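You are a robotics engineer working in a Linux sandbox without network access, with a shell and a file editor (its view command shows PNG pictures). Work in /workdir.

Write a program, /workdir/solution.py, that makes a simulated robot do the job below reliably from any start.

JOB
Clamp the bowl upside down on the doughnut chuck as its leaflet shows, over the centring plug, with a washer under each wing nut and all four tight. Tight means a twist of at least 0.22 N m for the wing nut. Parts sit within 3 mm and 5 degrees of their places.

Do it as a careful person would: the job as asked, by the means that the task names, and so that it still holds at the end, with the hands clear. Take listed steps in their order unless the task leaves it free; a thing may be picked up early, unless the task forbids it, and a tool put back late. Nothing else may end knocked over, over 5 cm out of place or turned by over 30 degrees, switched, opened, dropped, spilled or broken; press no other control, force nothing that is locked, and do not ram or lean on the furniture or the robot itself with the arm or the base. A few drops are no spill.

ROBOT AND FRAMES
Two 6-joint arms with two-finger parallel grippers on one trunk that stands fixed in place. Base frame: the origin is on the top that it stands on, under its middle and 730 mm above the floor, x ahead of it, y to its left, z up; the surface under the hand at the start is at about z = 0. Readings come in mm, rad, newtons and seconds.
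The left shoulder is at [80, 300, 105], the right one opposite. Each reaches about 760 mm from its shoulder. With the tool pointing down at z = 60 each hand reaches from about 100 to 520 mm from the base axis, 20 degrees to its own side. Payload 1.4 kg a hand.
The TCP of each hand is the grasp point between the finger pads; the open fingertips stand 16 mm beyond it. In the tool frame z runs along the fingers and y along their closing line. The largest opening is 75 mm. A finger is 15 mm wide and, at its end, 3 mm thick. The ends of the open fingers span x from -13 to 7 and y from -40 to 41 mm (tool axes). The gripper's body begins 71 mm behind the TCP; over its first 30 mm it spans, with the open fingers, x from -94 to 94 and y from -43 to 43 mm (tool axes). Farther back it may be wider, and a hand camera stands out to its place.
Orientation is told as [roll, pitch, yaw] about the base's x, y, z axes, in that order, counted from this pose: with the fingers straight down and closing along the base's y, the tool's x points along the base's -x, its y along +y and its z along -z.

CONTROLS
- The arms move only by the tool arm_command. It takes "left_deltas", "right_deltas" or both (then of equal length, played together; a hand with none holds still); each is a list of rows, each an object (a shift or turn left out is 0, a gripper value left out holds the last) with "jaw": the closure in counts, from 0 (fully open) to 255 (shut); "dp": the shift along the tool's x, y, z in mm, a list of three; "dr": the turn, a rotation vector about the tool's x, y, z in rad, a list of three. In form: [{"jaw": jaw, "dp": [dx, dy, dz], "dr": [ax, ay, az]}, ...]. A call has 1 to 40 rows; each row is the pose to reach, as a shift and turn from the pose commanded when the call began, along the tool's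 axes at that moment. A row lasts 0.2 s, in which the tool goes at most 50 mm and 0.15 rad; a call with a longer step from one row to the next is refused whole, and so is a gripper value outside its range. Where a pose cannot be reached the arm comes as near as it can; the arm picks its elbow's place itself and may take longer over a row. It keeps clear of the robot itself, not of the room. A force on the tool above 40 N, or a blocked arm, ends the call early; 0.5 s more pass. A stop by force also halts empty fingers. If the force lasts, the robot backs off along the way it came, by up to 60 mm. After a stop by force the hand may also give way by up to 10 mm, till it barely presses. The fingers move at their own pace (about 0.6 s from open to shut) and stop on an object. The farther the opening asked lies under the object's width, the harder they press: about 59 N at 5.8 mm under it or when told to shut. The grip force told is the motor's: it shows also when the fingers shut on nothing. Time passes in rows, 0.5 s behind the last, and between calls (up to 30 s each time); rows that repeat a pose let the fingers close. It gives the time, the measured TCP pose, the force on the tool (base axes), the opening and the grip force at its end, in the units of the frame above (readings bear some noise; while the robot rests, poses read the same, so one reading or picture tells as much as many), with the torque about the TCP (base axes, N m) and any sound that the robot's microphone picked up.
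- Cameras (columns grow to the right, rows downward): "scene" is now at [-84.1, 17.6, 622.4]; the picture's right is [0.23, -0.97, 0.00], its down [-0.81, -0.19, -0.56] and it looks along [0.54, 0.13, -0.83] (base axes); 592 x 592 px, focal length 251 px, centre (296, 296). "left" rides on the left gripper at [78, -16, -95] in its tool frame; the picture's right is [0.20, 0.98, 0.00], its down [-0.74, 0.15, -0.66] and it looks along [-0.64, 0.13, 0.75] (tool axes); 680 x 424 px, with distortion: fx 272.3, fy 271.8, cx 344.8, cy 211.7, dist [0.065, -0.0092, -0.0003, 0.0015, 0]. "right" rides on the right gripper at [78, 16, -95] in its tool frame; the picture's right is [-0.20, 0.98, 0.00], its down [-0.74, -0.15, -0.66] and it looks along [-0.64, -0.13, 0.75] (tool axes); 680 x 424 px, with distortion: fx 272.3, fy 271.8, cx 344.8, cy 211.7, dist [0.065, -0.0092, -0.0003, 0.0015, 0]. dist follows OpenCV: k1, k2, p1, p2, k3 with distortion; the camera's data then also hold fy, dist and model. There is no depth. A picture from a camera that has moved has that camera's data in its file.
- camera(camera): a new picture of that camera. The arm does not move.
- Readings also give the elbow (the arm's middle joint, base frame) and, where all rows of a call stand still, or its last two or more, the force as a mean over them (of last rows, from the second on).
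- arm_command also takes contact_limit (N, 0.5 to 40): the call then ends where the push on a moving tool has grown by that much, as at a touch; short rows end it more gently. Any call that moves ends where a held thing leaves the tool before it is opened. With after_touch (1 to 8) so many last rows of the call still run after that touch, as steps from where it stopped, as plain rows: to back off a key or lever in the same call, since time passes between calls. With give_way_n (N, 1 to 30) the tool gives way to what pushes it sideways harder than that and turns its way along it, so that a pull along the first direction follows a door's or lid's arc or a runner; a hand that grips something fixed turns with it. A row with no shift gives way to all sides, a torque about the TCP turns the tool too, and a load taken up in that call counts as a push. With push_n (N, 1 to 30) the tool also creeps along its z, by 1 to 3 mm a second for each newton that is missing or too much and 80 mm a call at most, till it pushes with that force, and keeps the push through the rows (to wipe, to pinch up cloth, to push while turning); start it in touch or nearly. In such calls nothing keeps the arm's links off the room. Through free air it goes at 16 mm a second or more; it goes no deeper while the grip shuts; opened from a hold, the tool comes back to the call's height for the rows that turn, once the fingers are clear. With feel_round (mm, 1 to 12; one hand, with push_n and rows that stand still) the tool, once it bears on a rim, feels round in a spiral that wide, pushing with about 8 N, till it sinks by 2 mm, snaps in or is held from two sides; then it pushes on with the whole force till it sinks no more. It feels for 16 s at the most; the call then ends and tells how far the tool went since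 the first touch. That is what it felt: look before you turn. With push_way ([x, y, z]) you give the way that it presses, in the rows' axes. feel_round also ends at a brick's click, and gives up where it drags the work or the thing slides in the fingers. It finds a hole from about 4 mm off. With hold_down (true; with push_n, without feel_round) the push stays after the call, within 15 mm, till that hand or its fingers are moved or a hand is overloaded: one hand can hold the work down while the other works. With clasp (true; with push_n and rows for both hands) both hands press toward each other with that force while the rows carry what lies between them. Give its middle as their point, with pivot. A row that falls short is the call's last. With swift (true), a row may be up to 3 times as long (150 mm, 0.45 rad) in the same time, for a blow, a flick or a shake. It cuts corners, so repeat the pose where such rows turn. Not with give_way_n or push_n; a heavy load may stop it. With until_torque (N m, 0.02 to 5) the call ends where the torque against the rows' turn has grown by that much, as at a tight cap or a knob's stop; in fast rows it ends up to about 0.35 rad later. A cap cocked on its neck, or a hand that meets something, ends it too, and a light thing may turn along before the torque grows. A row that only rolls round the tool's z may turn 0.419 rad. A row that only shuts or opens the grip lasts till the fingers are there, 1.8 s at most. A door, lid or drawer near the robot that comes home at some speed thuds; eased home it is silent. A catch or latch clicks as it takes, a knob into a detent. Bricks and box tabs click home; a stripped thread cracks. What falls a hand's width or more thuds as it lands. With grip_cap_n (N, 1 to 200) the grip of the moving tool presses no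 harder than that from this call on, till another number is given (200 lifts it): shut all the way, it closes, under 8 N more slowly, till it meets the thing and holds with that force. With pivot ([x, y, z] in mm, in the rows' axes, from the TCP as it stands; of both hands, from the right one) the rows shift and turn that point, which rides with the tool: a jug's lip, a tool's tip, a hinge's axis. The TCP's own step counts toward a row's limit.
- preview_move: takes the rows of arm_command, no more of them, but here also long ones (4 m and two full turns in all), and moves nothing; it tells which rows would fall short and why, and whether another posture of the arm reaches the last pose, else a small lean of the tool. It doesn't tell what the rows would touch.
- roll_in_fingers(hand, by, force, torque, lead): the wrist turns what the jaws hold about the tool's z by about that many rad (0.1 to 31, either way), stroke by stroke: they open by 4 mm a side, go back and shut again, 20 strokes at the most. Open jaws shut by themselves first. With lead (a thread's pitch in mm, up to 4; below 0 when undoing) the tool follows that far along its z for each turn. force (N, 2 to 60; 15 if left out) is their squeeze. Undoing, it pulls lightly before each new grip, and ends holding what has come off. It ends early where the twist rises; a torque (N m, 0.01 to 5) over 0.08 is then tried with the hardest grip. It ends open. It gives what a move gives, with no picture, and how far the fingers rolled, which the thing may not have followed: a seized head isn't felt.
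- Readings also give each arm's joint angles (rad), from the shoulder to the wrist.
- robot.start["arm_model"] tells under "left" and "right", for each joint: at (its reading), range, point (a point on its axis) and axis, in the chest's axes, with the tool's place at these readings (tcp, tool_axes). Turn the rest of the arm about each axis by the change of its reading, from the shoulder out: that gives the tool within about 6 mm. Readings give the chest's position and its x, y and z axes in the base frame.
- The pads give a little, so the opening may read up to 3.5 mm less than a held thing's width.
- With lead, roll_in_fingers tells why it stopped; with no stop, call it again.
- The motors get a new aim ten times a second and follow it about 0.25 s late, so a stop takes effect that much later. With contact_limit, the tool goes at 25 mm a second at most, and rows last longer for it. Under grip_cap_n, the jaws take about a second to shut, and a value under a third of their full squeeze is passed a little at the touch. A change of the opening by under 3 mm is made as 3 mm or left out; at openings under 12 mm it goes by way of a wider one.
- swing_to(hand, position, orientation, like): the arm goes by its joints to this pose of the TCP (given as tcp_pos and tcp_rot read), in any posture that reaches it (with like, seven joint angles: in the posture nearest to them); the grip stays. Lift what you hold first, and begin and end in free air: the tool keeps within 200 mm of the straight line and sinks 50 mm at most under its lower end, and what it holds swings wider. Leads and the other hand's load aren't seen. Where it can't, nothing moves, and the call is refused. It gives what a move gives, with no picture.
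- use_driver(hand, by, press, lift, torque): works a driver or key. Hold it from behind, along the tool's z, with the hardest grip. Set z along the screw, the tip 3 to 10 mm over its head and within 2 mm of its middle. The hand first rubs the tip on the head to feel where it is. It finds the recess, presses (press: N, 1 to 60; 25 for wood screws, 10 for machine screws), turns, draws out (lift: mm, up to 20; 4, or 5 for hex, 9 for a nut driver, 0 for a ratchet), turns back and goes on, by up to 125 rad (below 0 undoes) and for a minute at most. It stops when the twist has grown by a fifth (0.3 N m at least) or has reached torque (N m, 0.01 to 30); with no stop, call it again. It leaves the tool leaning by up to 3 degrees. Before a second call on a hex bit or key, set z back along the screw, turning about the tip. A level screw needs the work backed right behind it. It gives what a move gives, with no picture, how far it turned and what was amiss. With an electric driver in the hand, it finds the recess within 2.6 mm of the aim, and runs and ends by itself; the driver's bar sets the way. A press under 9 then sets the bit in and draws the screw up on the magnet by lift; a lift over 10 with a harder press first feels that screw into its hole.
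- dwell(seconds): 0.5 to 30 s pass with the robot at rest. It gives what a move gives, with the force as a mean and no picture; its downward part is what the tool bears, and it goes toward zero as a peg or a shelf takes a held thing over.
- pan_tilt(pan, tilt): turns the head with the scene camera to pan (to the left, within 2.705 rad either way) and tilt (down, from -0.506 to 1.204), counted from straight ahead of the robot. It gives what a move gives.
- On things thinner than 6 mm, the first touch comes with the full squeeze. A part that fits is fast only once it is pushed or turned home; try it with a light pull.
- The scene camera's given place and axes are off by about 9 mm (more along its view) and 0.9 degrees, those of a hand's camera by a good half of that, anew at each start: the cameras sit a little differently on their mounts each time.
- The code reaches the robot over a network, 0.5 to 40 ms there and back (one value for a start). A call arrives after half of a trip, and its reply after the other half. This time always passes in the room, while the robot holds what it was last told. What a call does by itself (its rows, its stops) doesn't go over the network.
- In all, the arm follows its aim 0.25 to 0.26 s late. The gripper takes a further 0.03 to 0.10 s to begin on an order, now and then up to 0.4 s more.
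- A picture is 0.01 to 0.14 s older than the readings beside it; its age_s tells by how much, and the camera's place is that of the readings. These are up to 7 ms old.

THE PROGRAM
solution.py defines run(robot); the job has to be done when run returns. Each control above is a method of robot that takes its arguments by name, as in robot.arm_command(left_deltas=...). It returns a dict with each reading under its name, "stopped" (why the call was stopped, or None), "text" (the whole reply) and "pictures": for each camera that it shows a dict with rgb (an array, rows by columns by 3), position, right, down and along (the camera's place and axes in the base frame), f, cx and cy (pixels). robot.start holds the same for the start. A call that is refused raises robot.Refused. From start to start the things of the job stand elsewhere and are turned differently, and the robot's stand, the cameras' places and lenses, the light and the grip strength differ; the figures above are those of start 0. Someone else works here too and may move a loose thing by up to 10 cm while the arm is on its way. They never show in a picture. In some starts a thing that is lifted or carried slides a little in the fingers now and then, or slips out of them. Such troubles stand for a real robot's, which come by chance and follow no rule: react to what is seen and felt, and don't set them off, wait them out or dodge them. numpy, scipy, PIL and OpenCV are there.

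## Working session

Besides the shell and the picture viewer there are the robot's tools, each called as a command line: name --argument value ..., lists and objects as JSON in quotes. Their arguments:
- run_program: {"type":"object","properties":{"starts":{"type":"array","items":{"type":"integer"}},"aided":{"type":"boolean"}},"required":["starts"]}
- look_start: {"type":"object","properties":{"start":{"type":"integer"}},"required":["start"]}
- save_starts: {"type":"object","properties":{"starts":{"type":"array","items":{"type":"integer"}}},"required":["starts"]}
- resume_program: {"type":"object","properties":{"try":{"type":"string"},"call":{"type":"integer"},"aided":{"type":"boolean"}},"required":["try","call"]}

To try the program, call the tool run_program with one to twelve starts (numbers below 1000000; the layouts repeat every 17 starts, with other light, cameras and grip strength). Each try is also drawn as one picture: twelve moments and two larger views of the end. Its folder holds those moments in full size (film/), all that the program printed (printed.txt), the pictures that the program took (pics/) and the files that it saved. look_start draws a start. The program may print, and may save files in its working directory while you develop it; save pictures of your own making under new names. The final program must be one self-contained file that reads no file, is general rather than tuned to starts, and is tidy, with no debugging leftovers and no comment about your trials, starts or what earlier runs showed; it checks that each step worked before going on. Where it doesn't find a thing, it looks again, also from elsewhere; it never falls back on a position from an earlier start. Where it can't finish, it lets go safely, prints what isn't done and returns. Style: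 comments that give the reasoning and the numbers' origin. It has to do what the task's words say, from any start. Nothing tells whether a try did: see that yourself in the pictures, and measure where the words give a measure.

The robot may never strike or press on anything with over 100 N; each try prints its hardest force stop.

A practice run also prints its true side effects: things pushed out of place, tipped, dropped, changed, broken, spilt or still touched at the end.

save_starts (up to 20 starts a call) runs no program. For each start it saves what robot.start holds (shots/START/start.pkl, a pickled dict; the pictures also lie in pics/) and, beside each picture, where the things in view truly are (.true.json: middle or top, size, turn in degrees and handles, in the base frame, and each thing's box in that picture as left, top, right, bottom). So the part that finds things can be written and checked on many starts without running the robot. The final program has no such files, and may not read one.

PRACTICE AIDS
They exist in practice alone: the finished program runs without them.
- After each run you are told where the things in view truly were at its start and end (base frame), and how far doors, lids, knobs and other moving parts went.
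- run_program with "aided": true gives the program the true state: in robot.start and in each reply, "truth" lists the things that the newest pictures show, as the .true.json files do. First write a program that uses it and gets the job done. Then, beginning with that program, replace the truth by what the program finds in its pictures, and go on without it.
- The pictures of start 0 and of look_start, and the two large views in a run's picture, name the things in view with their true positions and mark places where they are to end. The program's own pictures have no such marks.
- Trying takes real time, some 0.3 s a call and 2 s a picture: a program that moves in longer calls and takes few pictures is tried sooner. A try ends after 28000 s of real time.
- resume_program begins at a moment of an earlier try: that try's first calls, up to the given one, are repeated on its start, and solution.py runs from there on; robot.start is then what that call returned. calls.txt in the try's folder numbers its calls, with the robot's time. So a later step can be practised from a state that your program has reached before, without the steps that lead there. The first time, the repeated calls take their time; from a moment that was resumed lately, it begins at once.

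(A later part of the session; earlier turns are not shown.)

run_program --starts '[36,42]' --aided true

```text
start 36: the program ran to its end; ended at 1765 s after 967 calls; force stops 0; side effects: none; picture: runs/060_start36/film.png
truly, at the start (base frame, mm): centring plug middle [151.0, -43.0, 13.0], turned 141.0 degrees; turned bowl middle [343.0, -409.0, 28.0], turned 27.0 degrees; plywood clamp ring middle [568.0, 269.0, 16.0], turned -116.0 degrees; steel washer middle [225.0, 296.0, 19.0], turned -68.0 degrees; steel washer middle [246.0, 244.0, 19.0], turned -68.0 degrees; steel washer middle [267.0, 192.0, 19.0], turned -68.0 degrees; steel washer middle [288.0, 141.0, 19.0], turned -68.0 degrees; wing nut middle [395.0, 128.0, 6.0], turned -89.0 degrees; wing nut middle [461.0, 80.0, 6.0], turned 45.0 degrees; wing nut middle [276.0, 406.0, 6.0], turned -156.0 degrees; wing nut middle [142.0, 236.0, 6.0], turned -160.0 degrees; ring rest middle [472.0, 287.0, 8.0], turned -98.0 degrees; chuck leaflet middle [569.0, -319.0, 133.0], turned -91.0 degrees; long peg board middle [279.0, 227.0, 11.0], turned -68.0 degrees
truly, at the end (base frame, mm): turned bowl middle [306.0, -184.0, 76.0], turned 72.0 degrees; plywood clamp ring middle [306.0, -184.0, 86.0], turned 180.0 degrees; steel washer middle [362.0, -241.0, 93.0], turned -105.0 degrees; steel washer middle [248.0, -242.0, 93.0], turned 113.0 degrees; steel washer middle [249.0, -128.0, 93.0], turned -119.0 degrees; steel washer middle [362.0, -128.0, 93.0], turned -115.0 degrees; wing nut middle [362.0, -128.0, 104.0], turned -48.0 degrees; wing nut middle [248.0, -242.0, 104.0], turned -15.0 degrees; wing nut middle [248.0, -128.0, 104.0], turned -3.0 degrees; wing nut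 middle [362.0, -242.0, 104.0], turned -2.0 degrees; long peg board middle [279.0, 227.0, 11.0], turned -68.0 degrees
ne right lean 17 z 101.0 -> 96.0 94.5 yaw 75 69 seen 1 (105.0, -100.0) [-28   2  -4   4] [-1  2 -1  1] [-3  3 -3  1] [-2  4 -1  1] [ 1 -1 -1  1] [-2  1 -1  1] [-1  3 -2  1] [-2  0  0  1] [-2  2 -2  1] [0 2 0 1] [-3  3 -1  1] [-3  2  1  2]
418 spin 1 1 None right lean 17 z 94.5 -> 94.8 94.7 yaw 75 92 seen 1 (105.0, 162.0) [-50   7  -4   8]
427 spin 1 2 None right lean 17 z 94.7 -> 94.3 94.4 yaw 75 -21 seen 1 (105.0, 156.0) [-50   7  -4   8] [-49   6  -3   8]
526 spin 2 12 None right lean 17 z 101.7 -> 97.7 96.7 yaw 45 108 seen 1 (107.0, -18.0) [ 0  0 -2  1] [ 0  2 -1  1] [ 2 -1 -3  3] [ 2  1 -2  2] [ 2 -1 -2  2] [ 0  2 -1  1] [-2  2 -2  1] [ 0  0 -3  2] [ 0  1 -3  2] [ 0  2 -2  1] [-1  1  0  1] [ 1 -2  0  1]
541 spin 2 5 None right lean 18 z 96.7 -> 96.1 95.5 yaw 45 64 seen 1 (106.0, 64.0) [-37   5  -5   6] [-35   5  -4   6] [-31   3  -4   5] [-32   7  -3   6] [-33   6  -4   5]
552 spin 2 3 None right lean 17 z 95.5 -> 95.4 95.1 yaw 45 136 seen 1 (105.0, -45.0) [-30   5  -4   5] [-1 -1 -2  1] [-50   6  -3   8]
561 spin 2 2 None right lean 17 z 95.1 -> 94.9 94.7 yaw 45 55 seen 1 (105.0, -57.0) [-48   7  -4   8] [-47   5  -4   8]
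657 spin 3 12 None right lean 17 z 101.7 -> 95.1 94.4 yaw 30 53 seen 1 (105.0, 136.0) [-30   2  -4   4] [-3  2 -3  1] [-31   2  -4   4] [-5  2 -3  1] [-29   2  -4   4] [-28   1  -4   4] [-7  1 -4  2] [-27   1  -3   4] [-3  1 -4  2] [-27   1  -4   4] [-5  0 -2  1] [-52   6  -4   7]
664 spin 3 1 None right lean 18 z 94.4 -> 93.5 94.1 yaw 30 82 seen 1 (105.0, 135.0) [-52   7  -4   8]
679 drive 0 180 -> 11 True z 93.3 yaw -48 seen 1 (104.0, -48.0)
686 SETBACK the fingers closed to 37 mm on the wing nut
725 drive 2 180 -> 180 False z 93.6 yaw -159 seen 1 (105.0, -169.0)
757 drive 1 180 -> 131 True z 93.8 yaw -150 seen 1 (104.0, 30.0)
764 SETBACK the fingers closed to 35 mm on the wing nut
811 drive 3 180 -> 127 True z 93.6 yaw 12 seen 1 (104.0, 12.0)
825 drive 0 180 -> 7 True z 93.3 yaw -48 seen 1 (104.0, -48.0)
854 drive 2 180 -> 180 False z 93.1 yaw 23 seen 1 (104.0, 12.0)
871 drive 1 180 -> 19 True z 93.7 yaw -166 seen 1 (104.0, 14.0)
886 drive 3 180 -> 15 True z 93.6 yaw 1 seen 1 (104.0, 1.0)
900 drive 0 180 -> 7 True z 93.5 yaw -49 seen 1 (104.0, -48.0)
923 drive 2 180 -> 43 True z 93.2 yaw -16 seen 1 (104.0, -15.0)
937 drive 1 180 -> 19 True z 93.7 yaw 175 seen 1 (104.0, -3.0)
952 drive 3 180 -> 7 True z 93.7 yaw -2 seen 1 (104.0, -2.0)
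966 drive 0 180 -> 7 True z 93.5 yaw -49 seen 1 (104.0, -48.0)
967 FINISHED robot 1765s cpu 227s

start 42: the program ran to its end; ended at 1855 s after 955 calls; force stops 0; side effects: none; picture: runs/060_start42/film.png
truly, at the start (base frame, mm): centring plug middle [176.0, -192.0, 13.0], turned 177.0 degrees; turned bowl middle [344.0, -393.0, 28.0], turned 93.0 degrees; plywood clamp ring middle [611.0, 361.0, 17.0], turned 119.0 degrees; steel washer middle [237.0, 435.0, 19.0], turned -91.0 degrees; steel washer middle [236.0, 379.0, 19.0], turned -91.0 degrees; steel washer middle [236.0, 323.0, 19.0], turned -91.0 degrees; steel washer middle [235.0, 267.0, 19.0], turned -91.0 degrees; wing nut middle [144.0, 287.0, 6.0], turned -24.0 degrees; wing nut middle [413.0, 158.0, 6.0], turned -52.0 degrees; wing nut middle [161.0, 348.0, 6.0], turned -116.0 degrees; wing nut middle [360.0, 165.0, 6.0], turned 127.0 degrees; long peg board middle [260.0, 351.0, 11.0], turned -91.0 degrees; chuck leaflet middle [634.0, -260.0, 133.0], turned -90.0 degrees; turned spindle middle [413.0, -700.0, 21.0], turned -90.0 degrees; acorn finial middle [267.0, -686.0, 13.0], turned -90.0 degrees; ring rest middle [553.0, 298.0, 8.0], turned -102.0 degrees
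truly, at the end (base frame, mm): turned bowl middle [355.0, -136.0, 76.0], turned 138.0 degrees; plywood clamp ring middle [355.0, -136.0, 86.0], turned 90.0 degrees; steel washer middle [298.0, -79.0, 93.0], turned -179.0 degrees; steel washer middle [411.0, -79.0, 93.0], turned 75.0 degrees; steel washer middle [411.0, -191.0, 93.0], turned -114.0 degrees; steel washer middle [298.0, -192.0, 93.0], turned 90.0 degrees; wing nut middle [412.0, -78.0, 104.0], turned -45.0 degrees; wing nut middle [298.0, -78.0, 104.0], turned 0.0 degrees; wing nut middle [412.0, -192.0, 104.0], turned 20.0 degrees; wing nut middle [298.0, -192.0, 105.0], turned 38.0 degrees; long peg board middle [257.0, 350.0, 11.0], turned -91.0 degrees
  1] [-10   5  -1   2]
509 spin 2 5 None right lean 18 z 96.6 -> 93.4 95.3 yaw 30 95 seen 1 (106.0, 17.0) [0 2 1 1] [-8  5  0  2] [-1  1  2  1] [-2  2  2  2] [-6  2  1  2]
520 spin 2 3 None right lean 18 z 95.3 -> 93.5 94.4 yaw 30 50 seen 1 (104.0, 50.0) [-8  2  0  2] [-30   6  -1   5] [-29   6  -1   4]
520 plan push left wing nut [137.57 309.74  15.64] lean 31 [186.75 258.42  16.31] lean 25 [ 50.91 -50.91   0.  ]
523 SETBACK the left arm stopped short (out of reach)
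525 plan push left wing nut [134.97 314.17  16.59] lean 27 [184.31 262.9   16.71] lean 21 [ 50.91 -50.91   0.  ]
532 SETBACK the left arm stopped short (out of reach)
534 plan push left wing nut [135.29 316.37  16.17] lean 28 [176.56 273.73  16.21] lean 24 [ 42.43 -42.43   0.  ]
536 SETBACK the left arm stopped short (out of reach)
538 plan push left wing nut [136.1  303.78  15.77] lean 38 [176.54 262.23  16.53] lean 30 [ 42.43 -42.43   0.  ]
548 pushed [array([ 36.91, -39.07,  -0.82])]
626 spin 3 12 None right lean 18 z 101.2 -> 94.6 94.6 yaw 75 75 seen 0 (108.0, -96.0) [-29   3  -1   4] [-13   0   0   2] [-29   4  -1   6] [-27   4  -1   4] [-29   3   0   5] [-18   5   0   4] [-29   4   0   5] [-28   3   0   6] [-28   4   0   5] [-16   1   0   3] [-31   3  -1   6] [-31   3  -1   5]
639 spin 3 3 None right lean 18 z 95.9 -> 93.9 95.5 yaw 75 81 seen 1 (106.0, -99.0) [-12  -1   1   4] [-28   2   0   6] [-29   2   0   6]
650 spin 3 3 None right lean 18 z 95.5 -> 93.3 94.5 yaw 75 77 seen 1 (106.0, 60.0) [-9  4  0  3] [-29   2   0   4] [-1 -2  1  1]
673 drive 0 180 -> 75 True z 94.1 yaw 15 seen 1 (104.0, 15.0)
690 drive 2 180 -> 35 True z 94.1 yaw 24 seen 1 (104.0, 24.0)
720 drive 1 180 -> 123 True z 94.0 yaw 41 seen 1 (105.0, 41.0)
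751 drive 3 180 -> 180 False z 93.7 yaw -99 seen 0 (105.0, -115.0)
764 drive 0 180 -> 23 True z 93.8 yaw -6 seen 1 (104.0, 5.0)
781 drive 2 180 -> 15 True z 93.9 yaw 9 seen 1 (104.0, 24.0)
795 drive 1 180 -> 7 True z 93.9 yaw 39 seen 1 (105.0, 40.0)
838 drive 3 180 -> 180 False z 93.2 yaw 77 seen 0 (105.0, 63.0)
851 drive 0 180 -> 3 True z 93.8 yaw -11 seen 1 (104.0, 4.0)
864 drive 2 180 -> -1 True z 93.9 yaw 20 seen 1 (104.0, 21.0)
878 drive 1 180 -> 7 True z 94.0 yaw 38 seen 1 (105.0, 38.0)
915 drive 3 180 -> 121 True z 93.5 yaw -45 seen 1 (104.0, -45.0)
925 drive 0 180 -> 3 True z 93.9 yaw -11 seen 1 (104.0, 0.0)
941 drive 2 180 -> 15 True z 93.9 yaw 8 seen 1 (104.0, 20.0)
954 drive 1 180 -> 7 True z 94.2 yaw 37 seen 1 (105.0, 38.0)
955 FINISHED robot 1855s cpu 274s
```

View /workdir/runs/060_start42/film.png

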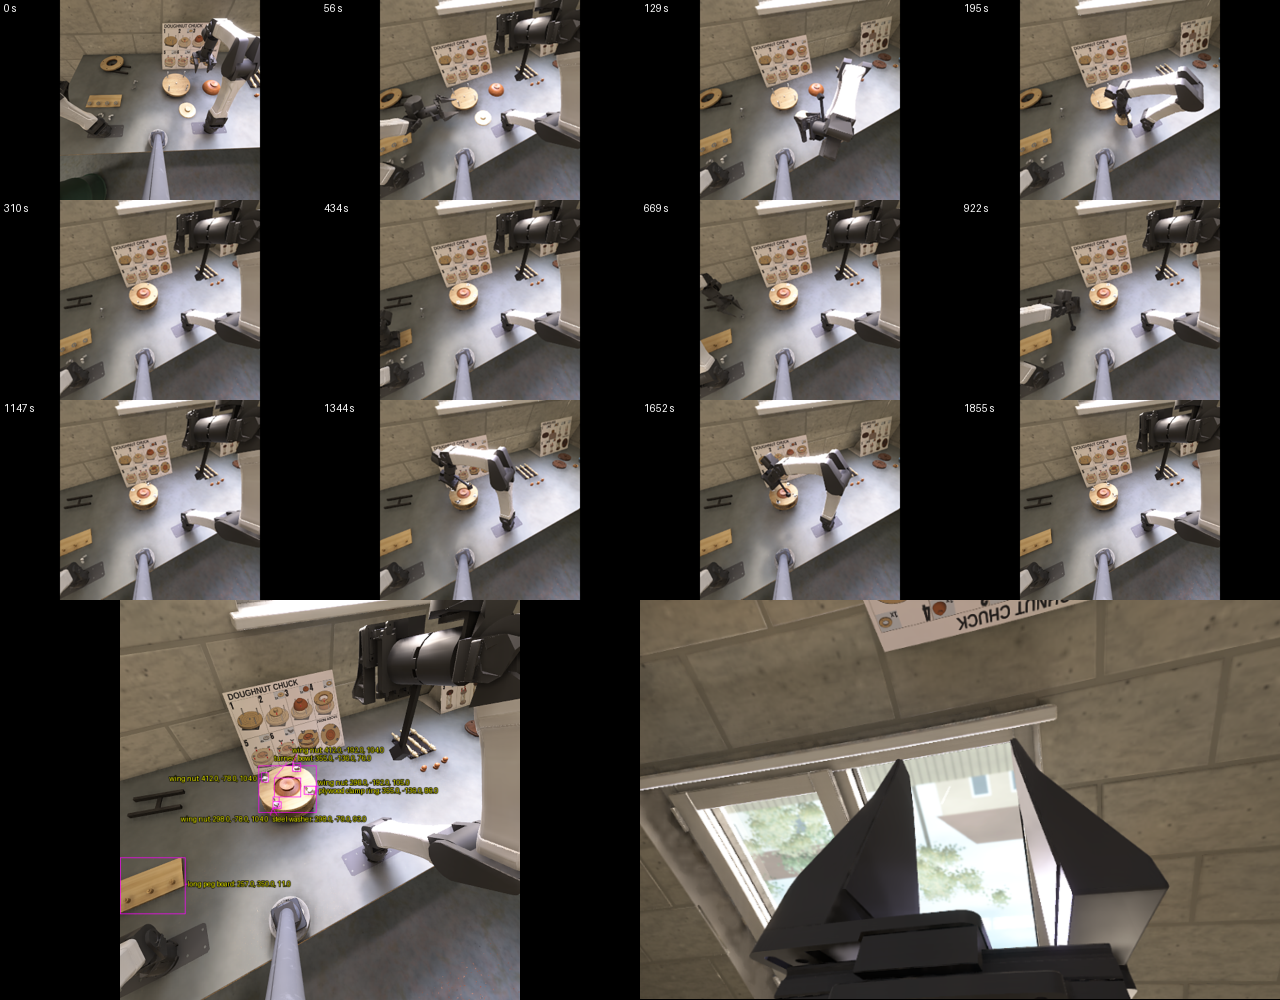

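```bash
cd /workdir && cut -c1-150 runs/060_start42/printed.txt | head -40; grep -n "  >" runs/060_start42/log.txt | cut -c1-420 | head -8
```

```text
72 seated plug [ 0.14 -0.48 47.63] tilt 0.4 (array([ 0.06,  0.64, -1.16]), 0)
93 seated bowl [-1.1   0.51 48.25] tilt 0.1 (array([-0.54,  0.48, -0.14]), 0)
128 seated ring [ 0.08  0.42 78.77] tilt 1.5 (array([-0.61,  0.04, -1.68]), 1)
150 seated washer [56.22 55.88 89.11] tilt 0.5 (array([ 0.9 ,  0.89, -2.27]), 2)
170 seated washer [-56.87  55.98  92.09] tilt 0.3 (array([-0.45,  0.11, -1.28]), 1)
197 seated washer [-55.69 -56.99  91.66] tilt 0.3 (array([ 0.5 ,  0.92, -0.79]), 1)
221 seated washer [ 56.09 -56.54  89.13] tilt 0.5 (array([-0.59,  0.82, -2.43]), 1)
286 spin 0 12 None right lean 17 z 101.0 -> 96.1 96.1 yaw 75 78 seen 1 (106.0, -102.0) [-10   4  -2   1] [-11   7  -3   2] [-12   7  -3   2] [-3  3 -1
299 spin 0 4 None right lean 17 z 96.1 -> 95.2 94.7 yaw 75 79 seen 1 (105.0, -101.0) [-1  0 -1  1] [-10   7  -2   2] [-2  1  1  0] [-12   7  -2   2]
308 spin 0 2 None right lean 18 z 94.7 -> 94.5 94.3 yaw 75 84 seen 1 (105.0, 84.0) [-2  1 -1  1] [-14   9  -2   2]
376 spin 1 12 None right lean 18 z 102.0 -> 95.8 96.8 yaw 60 53 seen 1 (107.0, 53.0) [-7  3 -1  1] [-10   6  -2   2] [-2  1  0  0] [-10   6  -2   1] [
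391 spin 1 5 None right lean 17 z 96.8 -> 94.6 95.0 yaw 60 60 seen 1 (105.0, -120.0) [-12   7  -1   2] [-2 -1  1  1] [-8  4 -1  1] [-2  1  1  1] [-12 
400 spin 1 2 None right lean 18 z 95.0 -> 93.9 94.3 yaw 60 158 seen 1 (105.0, 159.0) [-2 -1  0  0] [-4  2 -1  0]
405 SETBACK the left arm stopped short (out of reach)
494 spin 2 12 None right lean 18 z 102.1 -> 95.7 96.6 yaw 30 26 seen 1 (107.0, 26.0) [-26   3  -1   3] [-1  0  0  0] [-13   7  -1   2] [-1  0  1  1] [
509 spin 2 5 None right lean 18 z 96.6 -> 93.4 95.3 yaw 30 95 seen 1 (106.0, 17.0) [0 2 1 1] [-8  5  0  2] [-1  1  2  1] [-2  2  2  2] [-6  2  1  2]
520 spin 2 3 None right lean 18 z 95.3 -> 93.5 94.4 yaw 30 50 seen 1 (104.0, 50.0) [-8  2  0  2] [-30   6  -1   5] [-29   6  -1   4]
520 plan push left wing nut [137.57 309.74  15.64] lean 31 [186.75 258.42  16.31] lean 25 [ 50.91 -50.91   0.  ]
523 SETBACK the left arm stopped short (out of reach)
525 plan push left wing nut [134.97 314.17  16.59] lean 27 [184.31 262.9   16.71] lean 21 [ 50.91 -50.91   0.  ]
532 SETBACK the left arm stopped short (out of reach)
534 plan push left wing nut [135.29 316.37  16.17] lean 28 [176.56 273.73  16.21] lean 24 [ 42.43 -42.43   0.  ]
536 SETBACK the left arm stopped short (out of reach)
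538 plan push left wing nut [136.1  303.78  15.77] lean 38 [176.54 262.23  16.53] lean 30 [ 42.43 -42.43   0.  ]
548 pushed [array([ 36.91, -39.07,  -0.82])]
626 spin 3 12 None right lean 18 z 101.2 -> 94.6 94.6 yaw 75 75 seen 0 (108.0, -96.0) [-29   3  -1   4] [-13   0   0   2] [-29   4  -1   6] [-27   4  
639 spin 3 3 None right lean 18 z 95.9 -> 93.9 95.5 yaw 75 81 seen 1 (106.0, -99.0) [-12  -1   1   4] [-28   2   0   6] [-29   2   0   6]
650 spin 3 3 None right lean 18 z 95.5 -> 93.3 94.5 yaw 75 77 seen 1 (106.0, 60.0) [-9  4  0  3] [-29   2   0   4] [-1 -2  1  1]
673 drive 0 180 -> 75 True z 94.1 yaw 15 seen 1 (104.0, 15.0)
690 drive 2 180 -> 35 True z 94.1 yaw 24 seen 1 (104.0, 24.0)
720 drive 1 180 -> 123 True z 94.0 yaw 41 seen 1 (105.0, 41.0)
751 drive 3 180 -> 180 False z 93.7 yaw -99 seen 0 (105.0, -115.0)
764 drive 0 180 -> 23 True z 93.8 yaw -6 seen 1 (104.0, 5.0)
781 drive 2 180 -> 15 True z 93.9 yaw 9 seen 1 (104.0, 24.0)
795 drive 1 180 -> 7 True z 93.9 yaw 39 seen 1 (105.0, 40.0)
838 drive 3 180 -> 180 False z 93.2 yaw 77 seen 0 (105.0, 63.0)
851 drive 0 180 -> 3 True z 93.8 yaw -11 seen 1 (104.0, 4.0)
864 drive 2 180 -> -1 True z 93.9 yaw 20 seen 1 (104.0, 21.0)
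878 drive 1 180 -> 7 True z 94.0 yaw 38 seen 1 (105.0, 38.0)
915 drive 3 180 -> 121 True z 93.5 yaw -45 seen 1 (104.0, -45.0)
218:404   > ["left hand out of reach, approached as far as the arm can: row 1 (row 1: the arm would meet the robot's body; short by 7.0 mm and 0.017 rad)"] [-0.159, -0.475, 0.0, 2.464, 1.19, 1.63, -0.663] [-0.028, -0.595, 0.0, 1.293, 1.299, 1.545, -0.014]
260:522   > ["left hand out of reach, approached as far as the arm can: row 16 (row 16: the arm would meet the robot's body; short by 17.0 mm and 0.087 rad)"] [-0.248, -0.216, 0.0, 2.353, 1.33, 1.766, 1.11] [-0.003, -0.588, 0.0, 1.281, 1.3, 1.569, 0.002]
263:526   > ["left hand out of reach, approached as far as the arm can: row 21 (row 21: the arm would meet the robot's body; short by 3.0 mm and 0.017 rad)"] [-0.073, -0.206, 0.0, 2.478, 1.279, 1.426, -1.028] [-0.005, -0.588, 0.0, 1.281, 1.302, 1.569, 0.0]
267:531   > ["left hand out of reach, approached as far as the arm can: row 5 (row 5: the arm would meet the robot's body; short by 8.0 mm and 0.087 rad)"] [0.602, -0.618, 0.0, 2.396, 1.274, 1.724, -0.412] [-0.005, -0.588, 0.0, 1.279, 1.302, 1.567, 0.0]
270:535   > ["left hand out of reach, approached as far as the arm can: row 5 (row 5: the arm would meet the robot's body; short by 3.0 mm and 0.017 rad)"] [-0.009, -0.295, 0.0, 2.449, 1.302, 1.457, -0.977] [-0.005, -0.588, 0.0, 1.279, 1.304, 1.567, 0.0]
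```

```bash
cd /workdir && for r in 060_start36 060_start42; do ls -l --time-style=full-iso runs/$r/st/*.jpg | awk '{print $7,$9}' | sed 's/\.[0-9]* / /' | awk 'NR%25==1' | tr '\n' ' '; echo; ls runs/$r/st/*.jpg | wc -l; done; head -5 runs/060_start36/calls.txt | cut -c1-200; df -h /workdir | tail -1; cat src/c_space.py
```

```text
17:51:56 runs/060_start36/st/0008.jpg 17:55:14 runs/060_start36/st/0064.jpg 17:59:12 runs/060_start36/st/0181.jpg 18:07:05 runs/060_start36/st/0345.jpg 18:14:01 runs/060_start36/st/0526.jpg 18:22:05 runs/060_start36/st/0690.jpg 18:35:56 runs/060_start36/st/0954.jpg 
152
17:51:57 runs/060_start42/st/0008.jpg 17:55:12 runs/060_start42/st/0072.jpg 18:00:38 runs/060_start42/st/0221.jpg 18:07:04 runs/060_start42/st/0393.jpg 18:15:03 runs/060_start42/st/0550.jpg 18:24:11 runs/060_start42/st/0764.jpg 18:31:57 runs/060_start42/st/0943.jpg 
152
1 2.7 s arm_command
2 5.2 s arm_command
3 6.6 s pan_tilt
4 6.6 s camera
5 8.3 s pan_tilt
/dev/vda        252G   11G   71G  13% /


# ---------------------------------------------------------------- room to move

def crate(low, high, T=np.eye(4), bore=None):
    """An obstacle: the box between two corners in the frame T or, given a bore, the upright tube in that box."""
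    low, high = np.array(low, float), np.array(high, float)
    return inv(T @ shift(*(low + high) / 2)), (high - low) / 2, bore


def drum(radius, bottom, top, T=np.eye(4), bore=0.0):
    return crate((-radius, -radius, bottom), (radius, radius, top), T, bore)


def distance_to(obstacles, points):
    """Distance from each point to the nearest obstacle, negative inside."""
    nearest = np.full(points.shape[:-1], 1e3, np.float32)
    points = np.moveaxis(points, -1, 0).astype(np.float32)
    for to_local, half, bore in obstacles:
        x, y, z = np.tensordot(to_local[:3, :3].astype(np.float32), points, 1)
        x, y, z = x + float(to_local[0, 3]), y + float(to_local[1, 3]), z + float(to_local[2, 3])
        if bore is None:
            out = [np.abs(x) - float(half[0]), np.abs(y) - float(half[1])]
        else:
            radius = np.sqrt(x * x + y * y)
            out = [np.maximum(radius - float(half[0]), (bore or -1e3) - radius)]
        out.append(np.abs(z) - float(half[2]))
        inside = np.minimum(np.maximum.reduce(out), 0)
        np.minimum(nearest, np.sqrt(sum(np.maximum(o, 0) ** 2 for o in out)) + inside, out=nearest)
    return nearest


def beads(start, end, radius):
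    """Overlapping balls [x, y, z, radius] along a line."""
    count = int(np.linalg.norm(np.subtract(end, start)) / max(1.2 * radius, 3.5)) + 2
    return np.c_[np.linspace(start, end, count), np.full(count, radius)]


# The hand as the cameras show it, in the tool's frame. A finger is a wedge: its straight edge
# faces the camera, its sloping edge runs back to the gripper's body, and it thickens on the way.
TIP = 16.3
FINGER_EDGE = 5.0
FINGER_SLOPE = [(-62, -94), (-46, -88), (-41, -66), (-31, -51), (-13, -33), (TIP, -5)]
FINGER_THICKNESS = [(-55, 26), (-51, 21), (0, 6), (TIP, 3)]
CAMERA_PLACE = {"left": (78, -16, -95), "right": (78, 16, -95)}


def finger_balls():
    rows = []
    for z in (TIP - 1.6, 11, 6, 0, -8, -18, -30, -43, -56):
        r = np.interp(z, *np.transpose(FINGER_THICKNESS)) / 2
        rows.append(beads((FINGER_EDGE - r, r, z), (np.interp(z, *np.transpose(FINGER_SLOPE)) + r, r, z), r))
    return np.vstack(rows)


FINGER_BALLS = finger_balls()
LINK_BALLS = {1: beads((0, 0, 140), (0, 0, 264), 48), 2: beads((-60, 0, 20), (-60, 0, 245), 42),
              3: np.vstack([beads((0, 0, 37), (0, 0, 74), 42), beads((-60, 0, 30), (-75, 0, 74), 36), [(-40, 0, 74, 36)]])}


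@functools.cache
def hand_balls(side):
    """With the fingers shut; their balls come first."""
    camera = np.add(CAMERA_PLACE[side], (6, 0, -7))
    body = [beads((x, -46, -74), (x, 46, -74), 15) for x in (-80, -56, -32, -8)]
    return np.vstack([FINGER_BALLS, FINGER_BALLS * [1, -1, 1, 1], *body, beads((-44, 0, -105), (-44, 0, -140), 33),
                      beads((0, 0, -110), camera, 13), [[*camera, 20]]])


def arm_balls(side, F, opening, load=None):
    """Centres and radii of the balls that fill an arm, its hand and what it holds."""
    tool = hand_balls(side) if load is None else np.vstack([hand_balls(side), load])
    groups = {**LINK_BALLS, 6: tool}
    centres = [apply(F[..., link, :, :], balls[:, :3]) for link, balls in groups.items()]
    apart = np.multiply.outer(opening, np.repeat([0.5, -0.5], len(FINGER_BALLS)))
    centres[-1][..., :apart.shape[-1], :] += apart[..., None] * F[..., 6, None, :3, Y]
    return np.concatenate(centres, axis=-2), np.concatenate([balls[:, 3] for balls in groups.values()])


# The controller keeps a coarse hand off the same arm's base plate and upper arm. These balls ride with a
# finger; they and the measures below were fitted to where preview_move falls short, and hold within 5 mm.
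GUARDS = np.array([(1, 1, 4, 8), (-29, -8, -34, 26), (1, 9, -36, 11), (-6, 14, -66, 16), (-65, -9, -70, 39)], float)


def own_clearance(side, q, opening):
    F = frames(side, q)
    balls = np.vstack([GUARDS, GUARDS * [1, -1, 1, 1], (-46, 0, -131, 32), (81, 1.1 * CAMERA_PLACE[side][Y], -113, 17)])
    apart = np.multiply.outer(opening, np.repeat([0.5, -0.5, 0], [len(GUARDS), len(GUARDS), 2]))
    centres = apply(F[..., 6, :, :], balls[:, :3]) + apart[..., None] * F[..., 6, None, :3, Y]
    plate, upper = centres - place(SHOULDER[side]) - (2, 0, -63), apply(inv(F[..., 1, :, :]), centres)
    plate[..., Y] -= np.clip(plate[..., Y], -71, 71)
    upper[..., Z] -= np.clip(upper[..., Z], 0, UPPER_ARM)
    room = np.minimum(np.linalg.norm(plate, axis=-1) - 42, np.linalg.norm(upper, axis=-1) - 48) - balls[:, 3]
    # With the wrist over the first joint's axis, the controller could swing that joint either way.
    return np.minimum(room.min(axis=-1), (inv(F[..., 0, :, :]) @ F[..., 4, :, :])[..., X, 3] - 35)


def connect(start, goal, free, rng):
    """Corners of a way through joint space: direct if it is free, else by two random trees."""
    def reach(a, b):
        way = np.linspace(a, b, int(np.abs(b - a).max() / 0.04) + 2)
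        ok = free(way)
        return way[-1] if ok.all() else way[max(np.argmin(ok) - 2, 0)]

    def linked(a, b):
        return np.allclose(reach(a, b), b)

    if linked(start, goal):
        return [start, goal]
    trees = [[[start]], [[goal]]]
    for attempt in range(400):
        # Drawing the upper arm back lifts the hand, so the samples lean that way.
        target = start + rng.random() * (goal - start) + rng.normal(0, 0.15 + attempt / 300, 6) - [0, 0.25, 0.1, 0, 0, 0]
        target = np.clip(target, LOWEST + 0.1, HIGHEST - 0.1)
        ends = []
        for tree in (trees if attempt % 2 else trees[::-1]):
            branch = min(tree, key=lambda b: np.linalg.norm(b[-1] - target))
            ends.append(reach(branch[-1], target))
            tree.append(branch + [ends[-1]])
            target = ends[-1]
        if np.allclose(*ends):
            corners, way = trees[0][-1] + trees[1][-1][-2::-1], [start]
            at = 0
            while at < len(corners) - 1:
                at = next((k for k in range(len(corners) - 1, at + 1, -1) if linked(corners[at], corners[k])), at + 1)
                way.append(corners[at])
            return way
    raise Setback("no free way for the arm")
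```

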